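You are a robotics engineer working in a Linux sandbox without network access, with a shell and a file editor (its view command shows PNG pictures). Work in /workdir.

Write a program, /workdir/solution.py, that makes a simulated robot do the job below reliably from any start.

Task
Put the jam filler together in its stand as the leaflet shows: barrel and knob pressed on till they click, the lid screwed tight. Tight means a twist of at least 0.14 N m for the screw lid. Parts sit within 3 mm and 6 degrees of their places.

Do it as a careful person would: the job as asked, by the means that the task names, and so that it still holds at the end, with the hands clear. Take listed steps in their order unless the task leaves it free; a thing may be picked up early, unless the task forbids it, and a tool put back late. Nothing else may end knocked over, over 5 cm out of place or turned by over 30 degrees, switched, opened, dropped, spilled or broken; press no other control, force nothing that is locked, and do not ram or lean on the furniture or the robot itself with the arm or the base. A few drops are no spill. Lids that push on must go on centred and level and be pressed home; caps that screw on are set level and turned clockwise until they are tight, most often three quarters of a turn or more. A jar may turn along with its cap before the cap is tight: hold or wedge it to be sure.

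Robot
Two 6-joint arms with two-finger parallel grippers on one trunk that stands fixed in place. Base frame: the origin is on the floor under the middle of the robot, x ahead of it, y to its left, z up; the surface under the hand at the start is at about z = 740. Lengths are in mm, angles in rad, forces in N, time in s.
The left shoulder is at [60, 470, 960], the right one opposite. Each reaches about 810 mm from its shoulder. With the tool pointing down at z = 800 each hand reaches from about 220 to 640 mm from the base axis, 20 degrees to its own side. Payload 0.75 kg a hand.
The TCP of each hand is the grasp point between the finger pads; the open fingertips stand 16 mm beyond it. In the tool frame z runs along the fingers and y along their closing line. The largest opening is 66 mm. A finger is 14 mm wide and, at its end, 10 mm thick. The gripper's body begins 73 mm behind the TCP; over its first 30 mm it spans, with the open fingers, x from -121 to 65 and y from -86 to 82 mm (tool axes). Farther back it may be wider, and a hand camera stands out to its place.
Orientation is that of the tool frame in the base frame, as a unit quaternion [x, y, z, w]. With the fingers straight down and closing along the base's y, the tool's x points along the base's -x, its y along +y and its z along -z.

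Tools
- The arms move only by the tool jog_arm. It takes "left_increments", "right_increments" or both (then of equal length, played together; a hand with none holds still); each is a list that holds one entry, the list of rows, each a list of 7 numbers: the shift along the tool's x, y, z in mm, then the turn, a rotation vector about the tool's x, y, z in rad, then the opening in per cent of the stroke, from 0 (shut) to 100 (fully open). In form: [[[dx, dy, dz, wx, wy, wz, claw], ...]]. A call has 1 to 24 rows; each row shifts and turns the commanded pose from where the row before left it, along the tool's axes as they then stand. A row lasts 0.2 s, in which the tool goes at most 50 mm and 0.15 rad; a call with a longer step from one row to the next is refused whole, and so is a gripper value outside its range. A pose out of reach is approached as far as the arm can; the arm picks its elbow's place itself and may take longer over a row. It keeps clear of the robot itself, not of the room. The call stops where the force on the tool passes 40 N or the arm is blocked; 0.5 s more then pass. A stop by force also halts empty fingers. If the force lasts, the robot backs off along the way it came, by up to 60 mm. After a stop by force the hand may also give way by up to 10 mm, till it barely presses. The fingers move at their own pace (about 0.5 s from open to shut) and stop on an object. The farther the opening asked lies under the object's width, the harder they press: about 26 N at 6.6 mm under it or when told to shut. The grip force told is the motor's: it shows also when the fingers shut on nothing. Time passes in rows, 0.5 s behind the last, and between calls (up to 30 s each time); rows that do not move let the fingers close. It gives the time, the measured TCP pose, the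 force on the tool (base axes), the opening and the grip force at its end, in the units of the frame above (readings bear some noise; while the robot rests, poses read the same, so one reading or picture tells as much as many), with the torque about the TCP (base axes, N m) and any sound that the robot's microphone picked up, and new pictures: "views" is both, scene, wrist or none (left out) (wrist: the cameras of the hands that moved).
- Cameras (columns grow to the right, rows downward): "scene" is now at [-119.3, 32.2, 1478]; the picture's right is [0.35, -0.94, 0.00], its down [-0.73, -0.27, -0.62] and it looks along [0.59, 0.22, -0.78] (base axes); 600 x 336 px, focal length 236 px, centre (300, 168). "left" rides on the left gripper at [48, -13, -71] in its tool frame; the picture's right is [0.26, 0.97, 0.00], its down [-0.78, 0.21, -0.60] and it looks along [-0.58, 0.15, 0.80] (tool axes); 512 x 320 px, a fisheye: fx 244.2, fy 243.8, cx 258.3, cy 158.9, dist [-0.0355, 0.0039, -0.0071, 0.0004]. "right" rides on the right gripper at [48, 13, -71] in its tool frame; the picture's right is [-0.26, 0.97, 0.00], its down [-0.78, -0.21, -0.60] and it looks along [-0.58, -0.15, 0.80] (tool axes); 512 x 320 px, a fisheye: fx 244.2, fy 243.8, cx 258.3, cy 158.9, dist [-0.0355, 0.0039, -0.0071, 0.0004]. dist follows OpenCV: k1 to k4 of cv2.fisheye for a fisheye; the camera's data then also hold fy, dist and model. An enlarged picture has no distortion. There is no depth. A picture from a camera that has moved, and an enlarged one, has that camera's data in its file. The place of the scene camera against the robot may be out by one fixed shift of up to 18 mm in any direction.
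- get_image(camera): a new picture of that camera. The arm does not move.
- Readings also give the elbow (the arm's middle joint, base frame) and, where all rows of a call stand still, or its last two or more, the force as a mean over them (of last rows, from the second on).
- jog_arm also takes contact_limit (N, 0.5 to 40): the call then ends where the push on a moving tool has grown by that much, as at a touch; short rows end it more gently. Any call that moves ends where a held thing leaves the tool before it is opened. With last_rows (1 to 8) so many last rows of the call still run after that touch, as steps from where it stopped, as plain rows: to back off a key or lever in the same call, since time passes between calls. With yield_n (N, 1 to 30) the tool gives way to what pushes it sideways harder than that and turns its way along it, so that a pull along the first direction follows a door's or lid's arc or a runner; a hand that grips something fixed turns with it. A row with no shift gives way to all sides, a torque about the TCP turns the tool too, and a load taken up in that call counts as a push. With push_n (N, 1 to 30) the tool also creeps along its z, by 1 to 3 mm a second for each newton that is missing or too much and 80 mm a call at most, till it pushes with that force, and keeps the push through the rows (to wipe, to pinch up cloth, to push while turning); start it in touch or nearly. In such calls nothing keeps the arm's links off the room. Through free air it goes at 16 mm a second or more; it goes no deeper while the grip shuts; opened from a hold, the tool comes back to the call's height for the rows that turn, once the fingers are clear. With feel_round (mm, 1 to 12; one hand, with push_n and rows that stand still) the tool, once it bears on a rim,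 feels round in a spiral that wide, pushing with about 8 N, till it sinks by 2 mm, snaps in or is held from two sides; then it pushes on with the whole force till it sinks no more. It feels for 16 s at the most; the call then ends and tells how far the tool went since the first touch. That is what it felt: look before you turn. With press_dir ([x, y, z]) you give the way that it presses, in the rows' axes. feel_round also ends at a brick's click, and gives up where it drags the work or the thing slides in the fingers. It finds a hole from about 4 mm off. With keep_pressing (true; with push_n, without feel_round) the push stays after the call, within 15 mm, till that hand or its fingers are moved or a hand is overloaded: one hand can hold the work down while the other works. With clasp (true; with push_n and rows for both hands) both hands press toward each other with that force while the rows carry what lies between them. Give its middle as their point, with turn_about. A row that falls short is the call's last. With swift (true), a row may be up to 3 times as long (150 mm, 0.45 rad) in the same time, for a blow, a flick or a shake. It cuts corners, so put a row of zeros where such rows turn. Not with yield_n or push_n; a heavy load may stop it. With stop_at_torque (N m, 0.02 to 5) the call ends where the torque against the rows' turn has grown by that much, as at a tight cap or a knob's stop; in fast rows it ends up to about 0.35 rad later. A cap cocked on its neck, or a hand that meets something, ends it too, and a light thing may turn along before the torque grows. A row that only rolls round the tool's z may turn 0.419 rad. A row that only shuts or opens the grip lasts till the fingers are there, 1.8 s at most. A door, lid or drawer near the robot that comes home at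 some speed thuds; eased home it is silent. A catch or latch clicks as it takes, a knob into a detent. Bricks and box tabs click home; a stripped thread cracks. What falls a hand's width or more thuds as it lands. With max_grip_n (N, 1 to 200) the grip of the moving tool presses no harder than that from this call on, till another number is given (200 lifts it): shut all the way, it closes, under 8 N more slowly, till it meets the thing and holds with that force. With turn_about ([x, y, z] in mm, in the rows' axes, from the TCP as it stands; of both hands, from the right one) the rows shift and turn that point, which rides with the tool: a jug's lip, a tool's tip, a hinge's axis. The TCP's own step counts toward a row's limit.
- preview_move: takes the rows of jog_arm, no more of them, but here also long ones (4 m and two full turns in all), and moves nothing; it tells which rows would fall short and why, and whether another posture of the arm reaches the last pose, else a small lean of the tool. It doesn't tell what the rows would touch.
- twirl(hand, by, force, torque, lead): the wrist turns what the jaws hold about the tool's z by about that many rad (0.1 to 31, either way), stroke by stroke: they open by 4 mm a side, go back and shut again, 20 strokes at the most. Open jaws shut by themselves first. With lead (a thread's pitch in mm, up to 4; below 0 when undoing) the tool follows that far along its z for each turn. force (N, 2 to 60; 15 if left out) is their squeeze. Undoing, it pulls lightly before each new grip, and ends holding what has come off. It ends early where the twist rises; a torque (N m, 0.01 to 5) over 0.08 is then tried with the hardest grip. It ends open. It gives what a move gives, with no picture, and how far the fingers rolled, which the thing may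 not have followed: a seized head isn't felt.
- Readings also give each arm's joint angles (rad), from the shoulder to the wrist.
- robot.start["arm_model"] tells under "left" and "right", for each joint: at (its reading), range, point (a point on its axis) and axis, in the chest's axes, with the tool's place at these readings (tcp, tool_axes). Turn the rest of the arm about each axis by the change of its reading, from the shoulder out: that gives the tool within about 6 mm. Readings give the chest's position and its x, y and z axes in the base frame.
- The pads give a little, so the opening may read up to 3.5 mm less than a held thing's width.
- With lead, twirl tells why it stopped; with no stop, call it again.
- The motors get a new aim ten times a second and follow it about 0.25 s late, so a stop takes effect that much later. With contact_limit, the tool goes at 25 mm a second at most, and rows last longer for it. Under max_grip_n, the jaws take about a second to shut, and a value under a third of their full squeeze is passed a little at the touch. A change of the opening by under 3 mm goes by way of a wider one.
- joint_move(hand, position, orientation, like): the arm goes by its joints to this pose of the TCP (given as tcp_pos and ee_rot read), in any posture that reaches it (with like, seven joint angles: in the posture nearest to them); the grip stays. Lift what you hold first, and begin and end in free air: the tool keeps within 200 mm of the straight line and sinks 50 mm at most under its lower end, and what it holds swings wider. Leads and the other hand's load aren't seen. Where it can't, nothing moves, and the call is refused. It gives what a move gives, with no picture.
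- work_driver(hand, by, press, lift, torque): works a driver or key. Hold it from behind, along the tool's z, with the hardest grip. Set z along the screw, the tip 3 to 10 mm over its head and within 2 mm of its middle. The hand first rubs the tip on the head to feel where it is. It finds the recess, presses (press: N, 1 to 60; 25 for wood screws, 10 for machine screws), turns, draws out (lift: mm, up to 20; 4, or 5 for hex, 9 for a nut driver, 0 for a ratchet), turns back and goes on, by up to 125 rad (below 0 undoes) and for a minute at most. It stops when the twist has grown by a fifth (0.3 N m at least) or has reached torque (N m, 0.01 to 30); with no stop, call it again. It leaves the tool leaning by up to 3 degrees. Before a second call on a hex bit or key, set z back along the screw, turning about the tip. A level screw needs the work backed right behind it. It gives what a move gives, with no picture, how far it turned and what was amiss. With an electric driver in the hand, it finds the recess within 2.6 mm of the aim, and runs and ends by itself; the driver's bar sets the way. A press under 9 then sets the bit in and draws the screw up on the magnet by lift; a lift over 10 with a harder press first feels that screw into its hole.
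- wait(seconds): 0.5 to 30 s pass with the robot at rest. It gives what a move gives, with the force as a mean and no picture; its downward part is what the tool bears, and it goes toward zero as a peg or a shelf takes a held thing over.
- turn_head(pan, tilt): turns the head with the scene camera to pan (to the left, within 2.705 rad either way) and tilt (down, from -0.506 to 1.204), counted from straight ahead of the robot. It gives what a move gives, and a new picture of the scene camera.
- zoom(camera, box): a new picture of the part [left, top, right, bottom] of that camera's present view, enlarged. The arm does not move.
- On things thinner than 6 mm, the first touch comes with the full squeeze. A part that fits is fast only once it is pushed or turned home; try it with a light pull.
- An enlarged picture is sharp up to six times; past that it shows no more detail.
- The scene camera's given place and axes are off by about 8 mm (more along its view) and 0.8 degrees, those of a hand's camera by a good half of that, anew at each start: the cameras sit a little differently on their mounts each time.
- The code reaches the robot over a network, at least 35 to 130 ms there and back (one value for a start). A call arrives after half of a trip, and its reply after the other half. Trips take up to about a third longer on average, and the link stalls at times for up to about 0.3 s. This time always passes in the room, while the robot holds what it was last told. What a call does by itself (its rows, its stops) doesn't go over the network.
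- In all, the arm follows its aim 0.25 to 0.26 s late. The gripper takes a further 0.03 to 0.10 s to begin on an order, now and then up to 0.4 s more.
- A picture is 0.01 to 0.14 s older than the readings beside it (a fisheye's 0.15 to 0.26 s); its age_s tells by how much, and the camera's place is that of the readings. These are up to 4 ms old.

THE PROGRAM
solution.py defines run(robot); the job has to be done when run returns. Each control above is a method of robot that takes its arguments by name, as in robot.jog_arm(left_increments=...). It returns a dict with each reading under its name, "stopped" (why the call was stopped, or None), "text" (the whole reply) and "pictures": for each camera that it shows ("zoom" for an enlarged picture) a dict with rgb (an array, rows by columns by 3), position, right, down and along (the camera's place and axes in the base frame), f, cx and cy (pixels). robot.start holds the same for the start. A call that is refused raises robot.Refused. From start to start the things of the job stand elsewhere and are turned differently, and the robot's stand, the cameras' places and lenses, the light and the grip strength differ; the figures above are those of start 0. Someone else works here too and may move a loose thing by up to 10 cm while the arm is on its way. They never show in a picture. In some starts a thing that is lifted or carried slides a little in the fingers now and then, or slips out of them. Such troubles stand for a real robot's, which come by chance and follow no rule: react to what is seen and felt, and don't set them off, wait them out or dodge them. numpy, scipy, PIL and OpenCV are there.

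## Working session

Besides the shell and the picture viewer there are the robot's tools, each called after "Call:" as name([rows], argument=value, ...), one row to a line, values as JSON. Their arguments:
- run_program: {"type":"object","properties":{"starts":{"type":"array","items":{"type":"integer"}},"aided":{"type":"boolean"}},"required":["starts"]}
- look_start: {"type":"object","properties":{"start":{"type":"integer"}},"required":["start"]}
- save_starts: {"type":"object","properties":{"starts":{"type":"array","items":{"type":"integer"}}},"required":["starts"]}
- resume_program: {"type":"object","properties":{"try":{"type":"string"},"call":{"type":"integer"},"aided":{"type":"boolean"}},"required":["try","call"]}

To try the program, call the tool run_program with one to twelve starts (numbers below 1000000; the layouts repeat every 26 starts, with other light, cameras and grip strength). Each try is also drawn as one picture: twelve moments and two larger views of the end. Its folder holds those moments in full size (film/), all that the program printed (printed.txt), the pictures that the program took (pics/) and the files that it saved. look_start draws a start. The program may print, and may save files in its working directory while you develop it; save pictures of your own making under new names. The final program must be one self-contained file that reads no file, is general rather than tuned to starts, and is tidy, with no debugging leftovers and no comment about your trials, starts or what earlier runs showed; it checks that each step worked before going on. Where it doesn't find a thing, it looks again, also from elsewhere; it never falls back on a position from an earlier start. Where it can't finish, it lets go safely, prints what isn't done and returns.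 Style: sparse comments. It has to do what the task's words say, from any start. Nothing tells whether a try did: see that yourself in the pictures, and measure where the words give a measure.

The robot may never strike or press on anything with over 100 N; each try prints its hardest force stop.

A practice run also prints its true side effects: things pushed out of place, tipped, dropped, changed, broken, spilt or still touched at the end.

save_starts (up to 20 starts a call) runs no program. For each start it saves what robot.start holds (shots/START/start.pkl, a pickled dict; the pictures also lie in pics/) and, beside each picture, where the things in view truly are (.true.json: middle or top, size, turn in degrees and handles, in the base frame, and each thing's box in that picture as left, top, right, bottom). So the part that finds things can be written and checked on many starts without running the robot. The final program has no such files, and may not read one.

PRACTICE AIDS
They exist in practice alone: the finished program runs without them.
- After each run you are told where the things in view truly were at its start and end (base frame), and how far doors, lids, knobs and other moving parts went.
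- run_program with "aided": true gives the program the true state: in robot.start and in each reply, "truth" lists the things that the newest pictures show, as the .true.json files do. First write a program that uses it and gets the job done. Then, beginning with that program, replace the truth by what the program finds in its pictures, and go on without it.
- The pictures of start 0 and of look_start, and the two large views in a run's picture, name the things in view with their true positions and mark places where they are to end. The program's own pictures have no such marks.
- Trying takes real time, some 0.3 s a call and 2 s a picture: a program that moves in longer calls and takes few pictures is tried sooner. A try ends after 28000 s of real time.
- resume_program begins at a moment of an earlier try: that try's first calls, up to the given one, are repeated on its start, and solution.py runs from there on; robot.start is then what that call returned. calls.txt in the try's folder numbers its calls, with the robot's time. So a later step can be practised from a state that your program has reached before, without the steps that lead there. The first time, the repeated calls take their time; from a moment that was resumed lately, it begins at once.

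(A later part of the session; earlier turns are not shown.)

```bash
cd /workdir && wc -l src/*.py dev/*.py && cat build.sh && cat src/00* src/10_geometry.py src/20_shapes.py 2>/dev/null
```

```text
    97 src/10_geometry.py
   167 src/20_shapes.py
    43 src/25_models.py
   181 src/30_view.py
   257 src/35_things.py
    47 src/40_kinematics.py
   224 src/50_arm.py
   171 src/60_planner.py
   148 src/70_workplace.py
   310 src/80_job.py
    77 dev/base0.py
    56 dev/calib.py
    49 dev/dbg.py
    33 dev/fing.py
    17 dev/layouts.py
    31 dev/lib.py
     4 dev/main.py
     9 dev/show.py
    19 dev/t1.py
    15 dev/t2.py
    22 dev/t3.py
    19 dev/t4.py
    21 dev/t5.py
    37 dev/t6.py
    12 dev/t7.py
  2066 total
#!/bin/bash
# usage: build.sh [extra.py]  -> debug build;  build.sh final -> tidy build
cd /workdir
if [ "$1" = final ]; then cat src/*.py | grep -v '# DBG$' > solution.py; else (cat src/*.py; echo; cat dev/dbg.py $1) > solution.py; fi
python3 -m py_compile solution.py && rm -rf __pycache__
"""Assembles the jam filler: nozzle, barrel, piston, lid, collar and knob, in the leaflet's order.

The head camera maps the counter. Each grasp and each fit is then steered by the hand's own
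camera, which matches the known shapes against the edges in enlarged pictures.
Lengths are in mm, angles in rad; a pose is a 4x4 matrix.
"""
import itertools

import cv2
import numpy as np
from scipy.optimize import least_squares
from scipy.spatial.transform import Rotation

TABLE = 740.0
X, Y, Z = np.eye(3)
deg = np.radians


class Trouble(Exception):
    """A step did not work."""


# ---------------------------------------------------------------- geometry

def unit(v):
    return v / (np.linalg.norm(v, axis=-1, keepdims=True) + 1e-12)


def norm(v):
    return float(np.linalg.norm(v))


def angle(a, b):
    return float(np.arccos(np.clip(unit(a) @ unit(b), -1, 1)))


def bearing(a):
    return np.array([np.cos(a), np.sin(a), 0.0])


def rot(v):
    return cv2.Rodrigues(np.asarray(v, float))[0]


def rotvec(R):
    return Rotation.from_matrix(R[:3, :3]).as_rotvec()


def swing(a, b):
    """The shortest turn that takes direction a to direction b."""
    axis = np.cross(a, b)
    if norm(axis) < 1e-9:
        axis = np.cross(a, X if abs(a[0]) < 0.9 else Y)
    return rot(unit(axis) * angle(a, b))


def pose(p=(0, 0, 0), R=np.eye(3)):
    T = np.eye(4)
    T[:3, :3], T[:3, 3] = R, p
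    return T


def inv(T):
    return pose(-T[:3, :3].T @ T[:3, 3], T[:3, :3].T)


def apply(T, points):
    return np.asarray(points, float) @ T[:3, :3].T + T[:3, 3]


def shifted(T, d):
    return pose(T[:3, 3] + d, T[:3, :3])


def turned(T, R, about):
    return pose(about + R @ (T[:3, 3] - about), R @ T[:3, :3])


def backed(T, d):
    return shifted(T, -d * T[:3, 2])


def levelled(T):
    """The same place and z axis, with the y axis level."""
    return pose(T[:3, 3], rot(Z * np.arctan2(T[1, 2], T[0, 2])) @ rot(Y * angle(T[:3, 2], Z)))


def aimed(hand, within, T):
    """The hand pose nearest to this one that brings a round thing, posed so within it, to T."""
    R = swing(hand[:3, :3] @ within[:3, 2], T[:3, 2]) @ hand[:3, :3]
    return pose(T[:3, 3] - R @ within[:3, 3], R)


def blend(A, B, s):
    return pose(A[:3, 3] + s * (B[:3, 3] - A[:3, 3]), A[:3, :3] @ rot(s * rotvec(inv(A) @ B)))


# ---------------------------------------------------------------- shapes

class Shape:
    def hides(self, points, eye):
        """Which of the points this shape hides from the eye (both in its own frame)."""
        rays = unit(eye - points)
        middle = ((self.centre - points) * rays).sum(1)
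        miss = np.linalg.norm(points + middle[:, None] * rays - self.centre, axis=1)
        near = np.flatnonzero((miss < self.reach) & (middle > -self.reach))
        steps = middle[near, None] + np.arange(-self.reach, self.reach, max(0.8, self.reach / 40))
        probes = np.float32(points[near, None]) + np.float32(steps[..., None]) * np.float32(rays[near, None])
        hidden = np.zeros(len(points), bool)
        hidden[near] = (self.holds(probes) & (steps > 0.8)).any(1)
        return hidden


class Lathe(Shape):
    """A body of revolution about z. Profile rows: radius, height, whether the corner shows."""

    def __init__(self, profile, bands=(), lines=()):
        self.profile = np.array(profile, float)
        self.bands, self.lines = bands, lines
        r, z = self.profile[:, 0], self.profile[:, 1]
        self.radius, self.height = r.max(), z.max()
        self.centre = Z * (z.min() + z.max()) / 2
        self.reach = np.hypot(r, z - self.centre[2]).max()
        side = np.roll(self.profile[:, :2], -1, 0) - self.profile[:, :2]
        self.normals = unit(side[:, ::-1] * [1, -1])
        section = np.zeros((int(self.height * 8) + 4, int(self.radius * 8) + 4), np.uint8)
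        cv2.fillPoly(section, [np.round(self.profile[:, :2] * 8 + [0, 1]).astype(np.int32)], 1)
        self.section = cv2.erode(section, np.ones((5, 5), np.uint8)) > 0
        solid = np.maximum.accumulate(section[1:-2:4, ::-1], 1)[:, ::-1][:, ::4]
        outside = np.pad(1 - solid, ((200, 200), (0, 200)), constant_values=1)
        self.distances = cv2.distanceTransform(outside, cv2.DIST_L2, cv2.DIST_MASK_PRECISE) / 2

    def gap(self, p):
        rows = np.clip(p[..., 2] * 2 + 200.5, 0, self.distances.shape[0] - 1).astype(int)
        columns = np.minimum(np.sqrt(p[..., 0] ** 2 + p[..., 1] ** 2) * 2 + 0.5, self.distances.shape[1] - 1).astype(int)
        return self.distances[rows, columns]

    def rims(self):
        """Points round every corner of the profile."""
        return np.array([r * bearing(a) + Z * z for r, z, _ in self.profile for a in deg(np.arange(0, 360, 15))])

    def holds(self, p):
        rows = np.clip(p[..., 2] * 8 + 1.5, 0, self.section.shape[0] - 1).astype(int)
        columns = np.minimum(np.sqrt(p[..., 0] ** 2 + p[..., 1] ** 2) * 8 + 0.5, self.section.shape[1] - 1).astype(int)
        return self.section[rows, columns]

    def edges(self, eye, step):
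        """Points, tangents and 'is a painted line' of what shows as an edge from the eye."""
        out = []
        far, towards = np.hypot(eye[0], eye[1]) + 1e-9, np.arctan2(eye[1], eye[0])

        def circle(r, z):
            count = max(8, int(2 * np.pi * r / step))
            a = towards + np.arange(count) * (2 * np.pi / count)
            radial = np.array([np.cos(a), np.sin(a), 0 * a]).T
            return radial * r + Z * z, radial[:, [1, 0, 2]] * [-1, 1, 0], radial

        for i, (r, z, shows) in enumerate(self.profile):
            if r > 0:
                p, t, radial = circle(r, z)
                before, after = ((unit(eye - p) * (radial * n[0] + Z * n[1])).sum(1)
                                 for n in self.normals[[i - 1, i]])
                keep = (before * after < 0) | ((shows > 0) & (before > 0) & (after > 0))
                out.append((p[keep], t[keep], 0))
            r1, z1 = self.profile[(i + 1) % len(self.profile), :2]
            nr, nz = self.normals[i]
            if nr > 0.1 and abs(c := (r * nr + (z - eye[2]) * nz) / (nr * far)) < 1:
                count = max(1, round(np.hypot(r1 - r, z1 - z) / step))
                s = (np.arange(count)[:, None] + 0.5) / count
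                for radial in (bearing(towards + np.arccos(c)), bearing(towards - np.arccos(c))):
                    a, b = radial * r + Z * z, radial * r1 + Z * z1
                    out.append((a + s * (b - a), np.tile(unit(b - a), (count, 1)), 0))
        for kind, circles in enumerate((self.bands, self.lines)):
            for r, z in circles:
                p, t, radial = circle(r, z)
                keep = (unit(eye - p) * radial).sum(1) > 0.1
                out.append((p[keep], t[keep], kind))
        return (np.vstack([o[0] for o in out]), np.vstack([o[1] for o in out]),
                np.concatenate([np.full(len(o[0]), bool(o[2])) for o in out]))


class Slab(Shape):
    """A box with rounded edges; it shows by its contour."""

    def __init__(self, size, fillet, corner=0.0):
        self.half, self.fillet, self.corner = np.array(size) / 2, fillet, corner
        self.centre, self.reach = np.zeros(3), norm(self.half)

    def gap(self, p):
        beyond = abs(p) - self.half + self.fillet
        return np.linalg.norm(np.maximum(beyond, 0), axis=-1) + np.minimum(beyond.max(-1), 0) - self.fillet

    def holds(self, p):
        return self.gap(p) < -0.3

    def edges(self, eye, step):
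        points, tangents = [], []
        core = self.half - self.fillet
        for i in range(3):
            span = core[i] - self.corner
            s = np.arange(-span + step / 2, span, step)[:, None]
            for signs in ((1, 1), (1, -1), (-1, 1), (-1, -1)):
                outward = np.insert(signs, i, 0)
                along = np.eye(3)[i]
                n = unit(np.cross(along, eye - core * outward))
                n *= np.sign(n @ outward)
                if (n * outward).min() >= 0:
                    points.append(core * outward + n * self.fillet + s * along)
                    tangents.append(np.tile(along, (len(s), 1)))
        points = np.vstack(points + [np.zeros((0, 3))])
        return points, np.vstack(tangents + [points[:0]]), np.zeros(len(points), bool)


class Taper(Shape):
    """A convex body between two rectangles (x0, x1, y0, y1, z); its contour shows, but not at the second."""

    def __init__(self, *ends):
        corners = np.array([[(x0, y0, z), (x1, y0, z), (x1, y1, z), (x0, y1, z)] for x0, x1, y0, y1, z in ends], float)
        self.centre = corners.mean((0, 1))
        self.reach = np.linalg.norm(corners - self.centre, axis=2).max()
        tip, root = corners
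        normals = unit(np.vstack([np.cross(np.roll(tip, -1, 0) - tip, root - tip), Z, Z]))
        self.anchors = np.vstack([tip, tip[0], root[0]])
        self.normals = normals * np.sign(((self.anchors - self.centre) * normals).sum(1))[:, None]
        self.creases = ([(tip[i], root[i], i - 1 + 4 * (i == 0), i) for i in range(4)]
                        + [(tip[i], tip[(i + 1) % 4], i, 4) for i in range(4)])

    def hides(self, points, eye):
        depth = (self.anchors * self.normals).sum(1) - points @ self.normals.T - 0.05
        rate = (eye - points) @ self.normals.T
        crossing = depth / np.where(rate == 0, 1e-9, rate)
        return np.where(rate < 0, crossing, 0).max(1).clip(0) < np.where(rate >= 0, crossing, 1).min(1)

    def edges(self, eye, step):
        facing = ((eye - self.anchors) * self.normals).sum(1) > 0
        points, tangents = [], []
        for a, b, i, j in self.creases:
            if facing[i] != facing[j]:
                count = round(norm(b - a) / step)
                points += [a + (b - a) * (k + 0.5) / count for k in range(count)]
                tangents += [unit(b - a)] * count
        return np.reshape(points, (-1, 3)), np.reshape(tangents, (-1, 3)), np.zeros(len(points), bool)


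class Group(Shape):
    """Shapes fixed to each other, as (shape, pose) pairs."""

    def __init__(self, members, centre):
        self.members, self.centre = members, np.array(centre, float)
        self.reach = max(norm(apply(T, s.centre) - self.centre) + s.reach for s, T in members)

    def gap(self, p):
        return np.min([s.gap(apply(inv(T), p)) for s, T in self.members], 0)

    def hides(self, points, eye):
        return np.any([s.hides(apply(inv(T), points), apply(inv(T), eye)) for s, T in self.members], 0)

    def edges(self, eye, step):
        found = [(s.edges(apply(inv(T), eye), step), T) for s, T in self.members]
        return (np.vstack([apply(T, e[0]) for e, T in found]),
                np.vstack([e[1] @ T[:3, :3].T for e, T in found]),
                np.concatenate([e[2] for e, _ in found]))
```

```bash
cd /workdir && cat src/25_models.py src/30_view.py
```

```text
NOZZLE = Lathe([(0, 0, 0), (2.5, 0, 0), (3.5, 1, 0), (3.5, 29.6, 0), (21, 49.8, 1), (21, 62, 0), (26, 62, 1),
                (26, 72, 1), (19.7, 72, 0), (19.7, 80, 1), (17.6, 82, 0), (17.1, 82, 1), (17.1, 56, 0), (0, 56, 0)])
BARREL = Lathe([(20, 1.5, 0), (21.5, 0, 0), (23, 0, 1), (23, 80, 1), (21, 80, 0), (20, 79, 1)],
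               bands=[(23, 67.9)], lines=[(23.1, 22.3 + 12 * i) for i in range(4)])
PISTON = Lathe([(0, 0, 0), (17.5, 0, 1), (19.4, 2, 0), (19.4, 13.7, 1), (4.9, 13.7, 0), (4.9, 101.5, 0),
                (4, 102.4, 0), (3.4, 102.4, 0), (3.4, 111, 0), (2.3, 113, 0), (0, 113, 0)])
LID = Lathe([(23.5, 0, 1), (27, 0, 1), (27, 17, 1), (11, 17, 0), (11, 22, 1), (5.6, 22, 1), (5.6, 14, 1),
             (23.5, 14, 0)])
COLLAR = Lathe([(5.6, 1.2, 1), (6.9, 0, 1), (14, 0, 1), (14, 12, 1), (6.9, 12, 1), (5.6, 10.8, 1)])
KNOB = Lathe([(3.7, 0, 1), (12, 0, 1), (12, 14.2, 0), (18.5, 14.2, 0), (19, 14.7, 0), (19, 20.1, 0), (18.1, 22.2, 0),
              (15.9, 23, 0), (0, 23, 0), (0, 12, 0), (3.7, 12, 0)])
RING = Lathe([(22, 0, 1), (29, 0, 1), (29, 14, 1), (22.8, 14, 1), (22, 13, 0)])
POST = Lathe([(0, 0, 0), (7, 0, 0), (7, 72, 0), (6, 73, 1), (0, 73, 0)])
STAND = Group([(RING, pose((0, 0, 71))), (POST, pose((0, 60.2, 12))),
               (Slab((120, 135, 10.4), 3), pose((0, 12.3, 7.2))), (Slab((11.8, 30, 10.6), 1.5), pose((0, 42, 77.7)))],
              (0, 10, 42))

CUP = Lathe([(0, 0, 0), (25, 0, 1), (25, 66, 1), (22, 66, 1), (22, 3, 0), (0, 3, 0)])
PLANK = Group([(Slab((190, 260, 9), 1, 8), pose((0, 0, 4.5)))], (0, 0, 9))
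CUP_PLACE = pose((45, 85, 9))
BOARD = Group([(PLANK, pose()), (CUP, CUP_PLACE)], (0, 0, 9))
LEAFLET = Group([(Slab((3, 420, 297), 1), pose(R=rot(Y * deg(28.5))) @ pose((1.5, 0, 150)))], (0, 0, 0))


def fingertips(opening):
    return Group([(Taper((-1.85, 8.45, s * opening / 2, s * (opening / 2 + 1.35), 16),
                         (-10.7, 14, s * (opening / 2 + 2.25), s * (opening / 2 + 13.4), -12)), pose())
                  for s in (1, -1)], (0, 0, 5))


def fingers(opening):
    """Both fingers down to their roots, a little oversize: what they may hide from the hand's camera."""
    ends = [((-2.7, 9.5, -0.5, 2, 16.5), (-24, 24, 3, 32, -52)), ((-22, 33, 1, 32, -46), (-22, 35, 1, 32, -68))]
    return Group([(Taper(*[(x0, x1, s * (opening / 2 + y0), s * (opening / 2 + y1), z) for x0, x1, y0, y1, z in e]),
                   pose()) for e in ends for s in (1, -1)], (0, 0, -25))


def hand_balls(opening):
    """The gripper as balls (x, y, z, radius) in the tool's frame; the fingers come first."""
    finger = [(3, 4, 10, 6), (2, 6, 0, 8), (1, 8, -12, 11), (0, 12, -28, 16), (0, 17, -48, 22)]
    return np.array([(x, s * (opening / 2 + y), z, r) for x, y, z, r in finger for s in (1, -1)]
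                    + [(0, y, -90, 28) for y in (-66, -33, 0, 33, 66)] + [(46, y, -88, 28) for y in (-14, 14)]
                    + [(x, 0, -104, 34) for x in (-38, -68, -98)] + [(0, 0, z, 42) for z in (-130, -165, -200)])
# ---------------------------------------------------------------- pictures

class View:
    """An undistorted picture with the pose of its camera."""

    def __init__(self, picture, camera=None):
        self.picture, self.rgb = picture, picture["rgb"].astype(np.float32)
        self.f, self.middle = picture["f"], np.array([picture["cx"], picture["cy"]]) - 0.5
        self.camera = camera_pose(picture) if camera is None else camera
        self.eye = self.camera[:3, 3]
        self.size = np.array(self.rgb.shape[1::-1])
        self.log = np.log(self.rgb + 25)
        self.cache = {}

    def project(self, points):
        local = (points - self.eye) @ self.camera[:3, :3]
        return self.middle + self.f * local[..., :2] / np.maximum(local[..., 2:], 1)

    def ray(self, pixel):
        return unit(self.camera[:3, :3] @ np.append((pixel - self.middle) / self.f, 1))

    def scale(self, point):
        return self.f / max((point - self.eye) @ self.camera[:3, 2], 20)

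    def sample(self, image, pixels):
        pixels = pixels.astype(np.float32)
        return cv2.remap(image, pixels[..., 0], pixels[..., 1], cv2.INTER_LINEAR)

    def slopes(self, blur):
        """Colour gradient as a tensor (xx, xy, yy), and the curvature of the green channel likewise."""
        if blur not in self.cache:
            smooth = cv2.GaussianBlur(self.log, (0, 0), blur)
            gx, gy = (cv2.Sobel(smooth, cv2.CV_32F, i, 1 - i, scale=blur / 8) for i in (1, 0))
            green = smooth[..., 1]
            self.cache[blur] = (
                cv2.merge([(gx * gx).mean(2), (gx * gy).mean(2), (gy * gy).mean(2)]),
                cv2.merge([cv2.Sobel(green, cv2.CV_32F, 2 - i, i, scale=blur ** 2 / 4) for i in range(3)]))
        return self.cache[blur]

    def field(self, shrink):
        """Edge directions as doubled angles on a picture shrunk by that factor."""
        if ("field", shrink) not in self.cache:
            xx, xy, yy = cv2.split(self.slopes(1.0 if shrink < 4 else 1.5)[0])
            field = cv2.merge([xx - yy, 2 * xy]) / (xx + yy + FAINT ** 2)[..., None]
            field = cv2.GaussianBlur(field, (0, 0), 0.55 * shrink)
            field = cv2.resize(field, None, fx=1 / shrink, fy=1 / shrink, interpolation=cv2.INTER_LINEAR)
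            self.cache["field", shrink] = cv2.split(field)
        return self.cache["field", shrink]

    def outline(self, shape, T, step, others=(), margin=0):
        """The shape's visible edge points, with their pixels and normals in the picture."""
        eye = apply(inv(T), self.eye)
        points, tangents, lines = shape.edges(eye, step)
        keep = ~shape.hides(points, eye)
        points, tangents, lines = apply(T, points[keep]), tangents[keep] @ T[:3, :3].T, lines[keep]
        pixels = self.project(points)
        keep = ((pixels > 2 - margin) & (pixels < self.size - 3 + margin)).all(1)
        for other, at in others:
            keep &= ~other.hides(apply(inv(at), points), apply(inv(at), self.eye))
        normals = unit(self.project(points + 0.2 * tangents) - pixels)[:, ::-1] * [1, -1]
        return points[keep], pixels[keep], normals[keep], lines[keep]

    def sweep(self, shape, T, radius, shrink, others=()):
        """How well the outline matches at each shift of up to radius pixels; and the shifts."""
        step = max(2.0 * shrink / self.scale(apply(T, shape.centre)), shape.reach / 14)
        _, pixels, normals, _ = self.outline(shape, T, step, others, radius)
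        r = int(radius / shrink)
        score = np.zeros((2 * r + 1, 2 * r + 1), np.float32)
        if len(pixels) > 8:
            cells = np.round((pixels + 0.5) / shrink - 0.5).astype(int)
            low, size = cells.min(0) - r, np.ptp(cells, axis=0) + 2 * r + 1
            shift = np.float32([[1, 0, -low[0]], [0, 1, -low[1]]])
            nx, ny = normals.T
            for image, weights in zip(self.field(shrink), (nx * nx - ny * ny, 2 * nx * ny)):
                patch = cv2.warpAffine(image, shift, tuple(map(int, size)), flags=cv2.INTER_NEAREST)
                kernel = np.zeros(size[::-1] - 2 * r, np.float32)
                np.add.at(kernel, tuple((cells - low - r).T[::-1]), weights / len(cells))
                score += cv2.matchTemplate(patch, kernel, cv2.TM_CCORR)
        return score, np.arange(-r, r + 1) * shrink

    def nearest_edges(self, pixels, normals, lines, spread, blur):
        """For each outline point: the offset of the likeliest edge along its normal, and a weight."""
        span = int(2.5 * spread) + 2
        offsets = np.arange(-span, span + 1.0)
        probes = pixels[:, None] + offsets[None, :, None] * normals[:, None]
        nx, ny = normals.T
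        across = np.c_[nx * nx, 2 * nx * ny, ny * ny][:, None]
        tensor, curvature = (self.sample(image, probes) for image in self.slopes(blur))
        power = (tensor * across).sum(2)
        strength = np.sqrt(np.maximum(power - 4 * (tensor[..., 0] + tensor[..., 2] - power), 0))
        strength[lines] = np.maximum((curvature * across).sum(2)[lines], 0)
        left, here, right = strength[:, :-2], strength[:, 1:-1], strength[:, 2:]
        peak = (here > left) & (here >= right)
        where = offsets[1:-1] + np.where(peak, 0.5 * (right - left) / (2 * here - left - right + 1e-9 + ~peak), 0)
        weight = peak * here ** 2 / (here ** 2 + FAINT ** 2) * np.exp(-0.5 * (where / spread) ** 2)
        best = (weight * here ** 0.3).argmax(1)
        rows = np.arange(len(best))
        return where[rows, best], weight[rows, best]

    def fit(self, shape, T, others=(), spread=1.5, slack=(20.0, 0.1), prior=None):
        """Draws the outline onto the edges. Gives the pose and the share of the outline that was met.

        spread is the first search width (mm); slack is how far place and turn may be off the prior.
        """
        prior = T if prior is None else prior
        scale = self.scale(apply(T, shape.centre))
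        blur = 1.0 if scale < 4.5 else 1.5
        final = 0.9 * blur
        stiffness = 1 / np.concatenate([np.broadcast_to(s, 3) for s in slack]) ** 2
        quality = 0.0
        for width in np.r_[np.geomspace(max(spread * scale, final), final, 8), final, final]:
            points, pixels, normals, lines = self.outline(shape, T, max(1.3, shape.reach / 35), others)
            if len(points) < 12:
                return T, 0.0
            offset, weight = self.nearest_edges(pixels, normals, lines, width, blur)
            quality = weight.mean()
            centre = apply(T, shape.centre)
            pull = np.stack([((self.project(points + 0.1 * e) - pixels) * normals).sum(1) / 0.1 for e in np.eye(3)], 1)
            J = np.c_[pull, np.cross(points - centre, pull)]
            W = weight / (1.5 * width) ** 2
            off = np.r_[apply(prior, shape.centre) - centre, rotvec(prior @ inv(T))]
            move = np.linalg.solve(J.T @ (J * W[:, None]) + np.diag(stiffness), J.T @ (W * offset) + stiffness * off)
            T = shifted(turned(T, rot(move[3:]), centre), move[:3])
        return T, quality

    def find(self, shape, T, radius, others=(), depths=(0,), tries=3, **options):
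        """Searches round a guessed pose, by up to radius mm across the view, then fits."""
        centre = apply(T, shape.centre)
        scale, distance = self.scale(centre), norm(centre - self.eye)
        shrink = max(2, round(scale * 1.0))
        peaks = []
        for depth in depths:
            at = shifted(T, unit(centre - self.eye) * depth)
            score, shifts = self.sweep(shape, at, radius * scale, shrink, others)
            for value, shift in summits(score, shifts, tries):
                ray = self.ray(self.project(centre) + shift)
                forward = self.camera[:3, 2]
                length = (distance + depth) * (unit(centre - self.eye) @ forward) / (ray @ forward)
                peaks.append((value, shifted(T, self.eye + ray * length - centre)))
        peaks.sort(key=lambda peak: -peak[0])
        return max((self.fit(shape, at, others, prior=T, **options) for _, at in peaks[:tries]), key=lambda r: r[1])

    def search(self, shape, T, radius, turn, others=()):
        """Like find, for a large thing whose turn in the picture is uncertain as well."""
        centre = apply(T, shape.centre)
        scale, sight = self.scale(centre), centre - self.eye
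        peaks = []
        for roll in np.arange(-turn, turn + 0.01, deg(3)):
            for stretch in (0.95, 1.0, 1.05):
                at = shifted(turned(T, rot(Z * roll), centre), (stretch - 1) * sight)
                score, shifts = self.sweep(shape, at, radius * scale, max(2, round(3 * scale)), others)
                for value, shift in summits(score, shifts, 2):
                    ray = self.ray(self.project(centre) + shift)
                    peaks.append((value, turned(at, swing(sight, ray), self.eye)))
        fits = []
        for _, at in sorted(peaks, key=lambda peak: -peak[0])[:5]:
            for spread in (6, 2):
                at, quality = self.fit(shape, at, others, spread, (20, 0.08))
            fits.append((at, quality))
        return max(fits, key=lambda f: f[1])


def camera_pose(picture):
    R = np.array([picture["right"], picture["down"], picture["along"]]).T
    return pose(picture["position"], Rotation.from_matrix(R).as_matrix())


def cloud(centre, radius):
    """Points on a ball."""
    return centre + radius * unit(np.indices((3, 3, 3)).reshape(3, -1).T - 1.0)


def summits(score, shifts, count):
    rows, columns = np.nonzero(score >= cv2.dilate(score, np.ones((5, 5), np.uint8)))
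    order = np.argsort(-score[rows, columns])[:count]
    return [(score[rows[i], columns[i]], shifts[[columns[i], rows[i]]]) for i in order]


FAINT = 0.012
```

```bash
cd /workdir && cat src/35_things.py src/40_kinematics.py
```

```text
# ---------------------------------------------------------------- things

class Thing:
    """Something on the counter: its shape, colour, the height of its coloured middle, and its pose if known."""

    def __init__(self, name, shape, colour=None, heart=0.0):
        self.name, self.shape, self.colour, self.heart = name, shape, colour, Z * heart
        self.pose, self.glimpse = None, None

    def attitudes(self):
        yield [rot(Z * a) for a in deg(np.arange(0, 360, 12))]


class Part(Thing):
    """A round part.

    lying: its tilt on its side. seat: its height in the stand; it first meets the rest by entry higher, and
    sits by less than proud higher before it is home. grips: (height, width), the first for fitting it, with
    the hand leaning within leans. pusher: the opening with which the fingertips bear on its top.
    """

    def __init__(self, name, shape, colour, heart, lying, seat, entry, proud, grips, leans, pusher, clicks=False):
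        super().__init__(name, shape, colour, heart)
        self.lying, self.seat, self.entry, self.proud = deg(lying), seat, entry, proud
        self.grips, self.leans, self.pusher, self.clicks = grips, deg(leans), pusher, clicks
        self.rims, self.clicked = shape.rims(), False

    def attitudes(self):
        """Sets of likely turns, the likeliest first."""
        def leaning(tilts, count):
            return [rot(bearing(a) * tilt) for tilt in tilts for a in np.arange(count) * 2 * np.pi / count]

        yield [np.eye(3)]
        if self.shape.height < 30:
            yield leaning(deg([15, 30, 45]), 8) + leaning([self.lying], 16) + [rot(X * np.pi)]
        else:
            tilts = self.lying + deg(np.array([-13, 0, 11] if self.colour else [0]))
            yield leaning(tilts, 60 if self.colour else 30) + [rot(X * np.pi)]

    def righted(self, view, T):
        """Of two poses with the same outline, the right one: the barrel's band shows white; a collar has no top."""
        flipped = T @ pose(Z * self.shape.height, rot(X * np.pi))
        if self.shape is BARREL:
            eye = apply(inv(T), view.eye)
            side = np.array([23 * bearing(a) for a in np.arctan2(eye[1], eye[0]) + deg(np.arange(-50, 51, 10))])
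            low, high = (np.median(view.sample(view.rgb, view.project(apply(T, side + np.outer(z, Z)[:, None]))).min(2))
                         for z in ((3, 6, 9), (71, 74, 77)))
            log("  band", low, high, level=2)  # DBG
            return flipped if low > high * (1 + 0.3 * T[2, 2]) else T
        return flipped if self.shape is COLLAR and T[2, 2] < 0 else T

    @property
    def tilt(self):
        return angle(self.pose[:3, 2], Z)


COLOURS = {
    "wood": lambda r, g, b: (r > 1.22 * b) & (r < 2.2 * b) & (g > 0.7 * r) & (g < r),
    "dark": lambda r, g, b: (np.maximum(r, b) < 0.62) & (b < 1.45 * g) & (r < 1.25 * b),
    "red": lambda r, g, b: (r > 2 * g) & (r > 2 * b) & (r > 0.4),
    "yellow": lambda r, g, b: (g > 2.4 * b) & (g > 0.6 * r) & (r > 0.5),
    "blue": lambda r, g, b: (b > 1.8 * r) & (b > 1.3 * g) & (g > 1.25 * r),
    "white": lambda r, g, b: np.minimum(np.minimum(r, g), b) > 1.17,
}


class Counter:
    """What is known of the counter, and how to find things on it in a picture."""

    def __init__(self):
        self.leaflet = Thing("leaflet", LEAFLET)
        self.board = Thing("board", BOARD, "wood", 9)
        self.stand = Thing("stand", STAND, "dark", 12)
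        self.nozzle = Part("nozzle", NOZZLE, None, 55, 70, 23, 22, 9, [(69, 52)], (15, 45), 26)
        self.barrel = Part("barrel", BARREL, None, 40, 90, 95, 10, 8.5, [(62, 46), (40, 46), (18, 46)], (5, 25), 31, True)
        self.piston = Part("piston", PISTON, "blue", 8, 99, 105, 70, 6, [(86, 9.8), (55, 9.8), (32, 9.8)], (5, 25), 0)
        self.lid = Part("lid", LID, "white", 14, 90, 163, 41, 10.5, [(11, 54), (15, 54)], (5, 35), 30)
        self.collar = Part("collar", COLLAR, "yellow", 7, 90, 185, 33, 8, [(9.5, 28), (12.5, 28)], (5, 35), 17)
        self.knob = Part("knob", KNOB, "red", 18, 63, 207, 11, 8.5, [(18, 38), (7, 24)], (15, 35), 8, True)
        self.parts = [self.nozzle, self.barrel, self.piston, self.lid, self.collar, self.knob]
        self.built = []
        self.edge = None

    def placed(self, without=()):
        return [t for t in [self.leaflet, self.board, self.stand] + self.parts
                if t.pose is not None and t not in without]

    def bodies(self, without=()):
        return [(t.shape, t.pose) for t in self.placed(without)]

    def clearance(self, balls, without=()):
        """The least gap from balls (x, y, z, radius along the last axis) to any thing but the board's plank."""
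        points = balls[..., :3]
        bodies = self.bodies([self.board, *without]) + [(CUP, self.board.pose @ CUP_PLACE)]
        return (np.min([shape.gap(apply(inv(T), points)) for shape, T in bodies], 0) - balls[..., 3]).min(-1)

    def seat(self, part):
        """Where the part belongs."""
        return pose(apply(self.stand.pose, Z * part.seat))

    @property
    def top(self):
        return max([85] + [part.seat + part.shape.height for part in self.built])

    def assembly(self, with_stand=True):
        """What is built so far as one shape, in the stand's frame."""
        return Group([(STAND, pose())] * with_stand + [(p.shape, pose(Z * p.seat)) for p in self.built], Z * (self.top - 35))

    def is_mounted(self, part):
        """Whether the part sits on the assembly, though perhaps not yet home."""
        if part.pose is None:
            return False
        off = apply(inv(self.seat(part)) @ part.pose, part.shape.centre) - part.shape.centre
        return norm(off[:2]) < 7 and -6 < off[2] < 13 and part.tilt < deg(12)

    def set_stand(self, T):
        """Takes the stand, and what is in it, to be there and level."""
        self.stand.pose = pose((*apply(T, Z * (self.top - 35))[:2], TABLE), rot(Z * np.arctan2(T[1, 0], T[0, 0])))
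        for part in self.built:
            part.pose = self.seat(part)

    def inland(self, points):
        """How far these points are from the counter's front edge."""
        return points[..., 0] - np.polyval(self.edge, points[..., 1])

    def ground(self, points, margin=0.0):
        """The height of the counter, the board or the stand's foot under these points."""
        height = np.full(points.shape[:-1], TABLE)
        for thing, middle, half, rise in ((self.board, (0, 0), (95, 130), 9), (self.stand, (0, 12.3), (60, 67.5), 12.4)):
            local = abs(apply(inv(thing.pose), points)[..., :2] - middle)
            height[(local < np.add(half, margin)).all(-1)] = TABLE + rise
        return height

    def hover(self, thing, T):
        """How high the thing would be over what bears it."""
        if not isinstance(thing, Part):
            return T[2, 3] - TABLE
        points = apply(T, thing.rims)
        heights = points[:, 2] - self.ground(points) + 1000 * (self.inland(points) < 0)
        return heights.min() % 1000 if heights.min() > 500 else heights.min()

    def grounded(self, thing, T, eye):
        """The pose moved along the line of sight till it rests."""
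        ray = unit(apply(T, thing.shape.centre) - eye)
        for _ in range(2):
            T = shifted(T, ray * self.hover(thing, T) / -ray[2])
        return T

    def is_free(self, thing, T):
        """Whether the thing could be there, given the others."""
        centre = apply(T, thing.heart)
        before_leaflet = self.leaflet.pose is None or not (
            (p := apply(inv(self.leaflet.pose), centre))[0] > 0 and abs(p[1]) < 260)
        centre[2] = max(centre[2], TABLE + 16)
        clear = all(t.shape.gap(apply(inv(t.pose), centre)) > 2 for t in self.placed([thing]))
        return clear and before_leaflet and self.inland(centre) > -25


class Overview:
    """A picture of the counter, with its colours measured against the counter's own."""

    CELL = 2.0
    CORNER = np.array([190.0, -430.0])
    GRID = np.stack(np.meshgrid(np.arange(190, 800, CELL), np.arange(-430, 620, CELL), indexing="ij"), -1)

    def __init__(self, view, counter):
        self.view, self.counter = view, counter
        middle = self.plan(view.rgb, TABLE)[90:220, 60:460].reshape(-1, 3)
        self.colours = view.rgb / np.median(middle[middle.sum(1) > 0], 0).astype(np.float32)

    def plan(self, image, height):
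        """The image as seen from above, if all it shows lay at that height."""
        return self.view.sample(image, self.view.project(np.insert(self.GRID, 2, height, -1)))

    def front_edge(self):
        grey = cv2.blur(self.plan(self.colours, TABLE).max(2), (9, 1))
        drop = np.minimum(grey[2:] - grey[:-2], 0.25)
        beyond = cv2.blur(np.minimum(grey, 1), (1, 15), anchor=(0, 14))[:-2]
        columns = np.arange(80, 480, 4)
        score = (drop * (beyond < 0.75))[:, columns]
        y = self.GRID[0, columns, 1]
        lines = [(slope, x) for slope in np.arange(-0.15, 0.15, 0.005) for x in range(225, 400, 2)]
        rows = np.array([(slope * y + x - self.CORNER[0]) / self.CELL - 0.5 for slope, x in lines]).astype(int)
        return lines[score[rows.clip(0), np.arange(len(y))].mean(1).argmax()]

    def unexplained(self):
        """Where, seen from above, edges crowd that belong to nothing known."""
        xx, _, yy = cv2.split(self.view.slopes(1.0)[0])
        edges = np.float32(xx + yy > FAINT ** 2)
        for shape, T in self.counter.bodies([self.counter.board]):
            pixels = self.view.outline(shape, T, 5.0, margin=1000)[1]
            if len(pixels) > 2:
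                cv2.fillConvexPoly(edges, cv2.convexHull(np.int32(pixels)), 0)
        plan = self.plan(edges, TABLE + 25) * (self.counter.inland(self.GRID) > 0)
        return np.uint8(cv2.blur(plan, (19, 19)) > 0.12)

    def seeds(self, thing):
        """Where the thing's colour shows on the counter; without a colour, a grid of places."""
        height = TABLE + 4 + min(thing.heart[2], 25)
        if thing.colour is None:
            grid = np.insert(self.GRID[10:270:45, 35::45].reshape(-1, 2), 2, height, -1)
            busy = cv2.dilate(self.unexplained(), np.ones((55, 55), np.uint8))[10:270:45, 35::45].ravel()
            return [(p, 62) for p in grid[busy > 0] if self.counter.inland(p) > -45]
        mask = COLOURS[thing.colour](*cv2.split(self.plan(self.colours, height)))
        mask &= self.counter.inland(self.GRID) > (0 if thing.colour == "dark" else -20)
        large = not isinstance(thing, Part)
        mask = cv2.morphologyEx(mask.astype(np.uint8), cv2.MORPH_OPEN, np.ones((13, 13) if large else (2, 2)))
        _, _, stats, centres = cv2.connectedComponentsWithStats(mask)
        blobs = [(np.append(self.CORNER + c[::-1] * self.CELL, height), s[4]) for s, c in zip(stats[1:], centres[1:])]
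        blobs = [b for b in blobs if b[1] > (600 if large else 12) and self.counter.is_free(thing, pose(b[0] - thing.heart))]
        return [(p, 45 if large else 18) for p, _ in sorted(blobs, key=lambda b: -b[1])[:4]]

    def find_leaflet(self):
        guesses = [pose((x, y, TABLE), rot(Z * a)) for x in (620, 680) for y in (-40, 40, 120)
                   for a in deg(np.arange(-12, 13, 3))]
        return self.best(self.counter.leaflet, [(T, 55) for T in guesses], 4)

    def best(self, thing, guesses, keep):
        """Sweeps round each guess, fits the most promising and gives the best pose with its quality."""
        view, counter, shape = self.view, self.counter, thing.shape
        large = not isinstance(thing, Part)
        peaks = []
        for T, radius in guesses:
            centre = apply(T, shape.centre)
            scale, pixel = view.scale(centre), view.project(centre)
            if (abs(pixel - view.size / 2) > view.size / 2 + radius * scale).any():
                continue
            score, shifts = view.sweep(shape, T, radius * scale, max(2, round(scale * (2.5 if large else 1.2))))
            for value, shift in summits(score, shifts, 2):
                ray = view.ray(pixel + shift)
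                peaks.append((value, shifted(T, view.eye + ray * (centre[2] - view.eye[2]) / ray[2] - centre)))
        found = []
        for _, T in sorted(peaks, key=lambda peak: -peak[0]):
            if thing is counter.leaflet or counter.is_free(thing, T):
                others = [b for b in counter.bodies([thing, counter.leaflet]) if not large]
                slack = (15, 0.02) if large else (10, 0.02 if T[2, 2] > 0.99 else 0.15)
                for spread in (4, 1.5) if large else (1.5,):
                    T, quality = view.fit(shape, T, others, spread, slack)
                found.append((T, quality))
                if len(found) == keep:
                    break
        return max(found, key=lambda f: f[1], default=(None, 0.0))

    def find(self, thing):
        seeds = self.seeds(thing)
        best = (None, 0.0)
        for rank, attitudes in enumerate(thing.attitudes()):
            guesses = [(self.counter.grounded(thing, pose(p - R @ thing.heart, R), self.view.eye), radius)
                       for p, radius in seeds for R in attitudes]
            T, quality = self.best(thing, guesses, 6)
            if quality > best[1] + 0.03 * rank:
                best = (T, quality)
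            if best[1] > (0.85 if thing.colour else 0.62):
                break
        return best


# ---------------------------------------------------------------- kinematics

JOINT_AXES = (Z, Y, Y, Z, Y, Z)
LINKS = [pose(p) for p in ((0, 0, 0), (60, 0, 300), (0, 0, 300), (0, 0, 0), (0, 0, 0), (0, 0, 199.7))]
LOWEST = np.array([-2.9, -1.7, 0.42, -2.95, 0.25, -2.95])
HIGHEST = np.array([2.9, 1.15, 2.8, 2.95, 1.85, 2.95])


def chain(shoulder, q):
    """The frames of the six joints, then the tool's."""
    T, frames = pose(shoulder), []
    for axis, link, value in zip(JOINT_AXES, LINKS, q):
        frames.append(T @ pose(R=rot(axis * value)))
        T = frames[-1] @ link
    return frames + [T]


def jacobian(shoulder, q):
    """Shift and turn of the tool for each joint's turn."""
    *frames, tool = chain(shoulder, q)
    axes = np.array([T[:3, :3] @ a for T, a in zip(frames, JOINT_AXES)])
    return np.c_[np.cross(axes, tool[:3, 3] - [T[:3, 3] for T in frames]), axes].T


def inverse(shoulder, T):
    """Joint angles for one or many tool poses, with the wrist bent down; out of reach the arm is straight."""
    upper, kink, fore = np.hypot(60, 300), np.arctan2(60, 300), 300
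    x, y, z = np.moveaxis(T[..., :3, 3] - 199.7 * T[..., :3, 2] - shoulder, -1, 0)
    yaw, out = np.arctan2(y, x), np.hypot(x, y)
    bend = np.arccos(np.clip((out ** 2 + z ** 2 - upper ** 2 - fore ** 2) / (2 * upper * fore), -1, 1))
    lean = np.arctan2(out, z) - np.arctan2(fore * np.sin(bend), upper + fore * np.cos(bend))
    forearm = Rotation.from_euler("ZY", np.stack([yaw, lean + bend], -1).reshape(-1, 2)).inv().as_matrix()
    M = forearm.reshape(yaw.shape + (3, 3)) @ T[..., :3, :3]
    return np.stack([yaw, lean - kink, bend + kink, np.arctan2(M[..., 1, 2], M[..., 0, 2]),
                     np.arccos(np.clip(M[..., 2, 2], -1, 1)), np.arctan2(M[..., 2, 1], -M[..., 2, 0])], -1)


def margin(q):
    """How far the joints keep within their ranges."""
    return np.minimum(q - LOWEST, HIGHEST - q).min(-1)


def tool_axes(heading, pitch):
    """Fingers down, leaning by pitch towards the heading, closing across it."""
    return rot(Z * heading) @ rot(Y * (np.pi - pitch))
```

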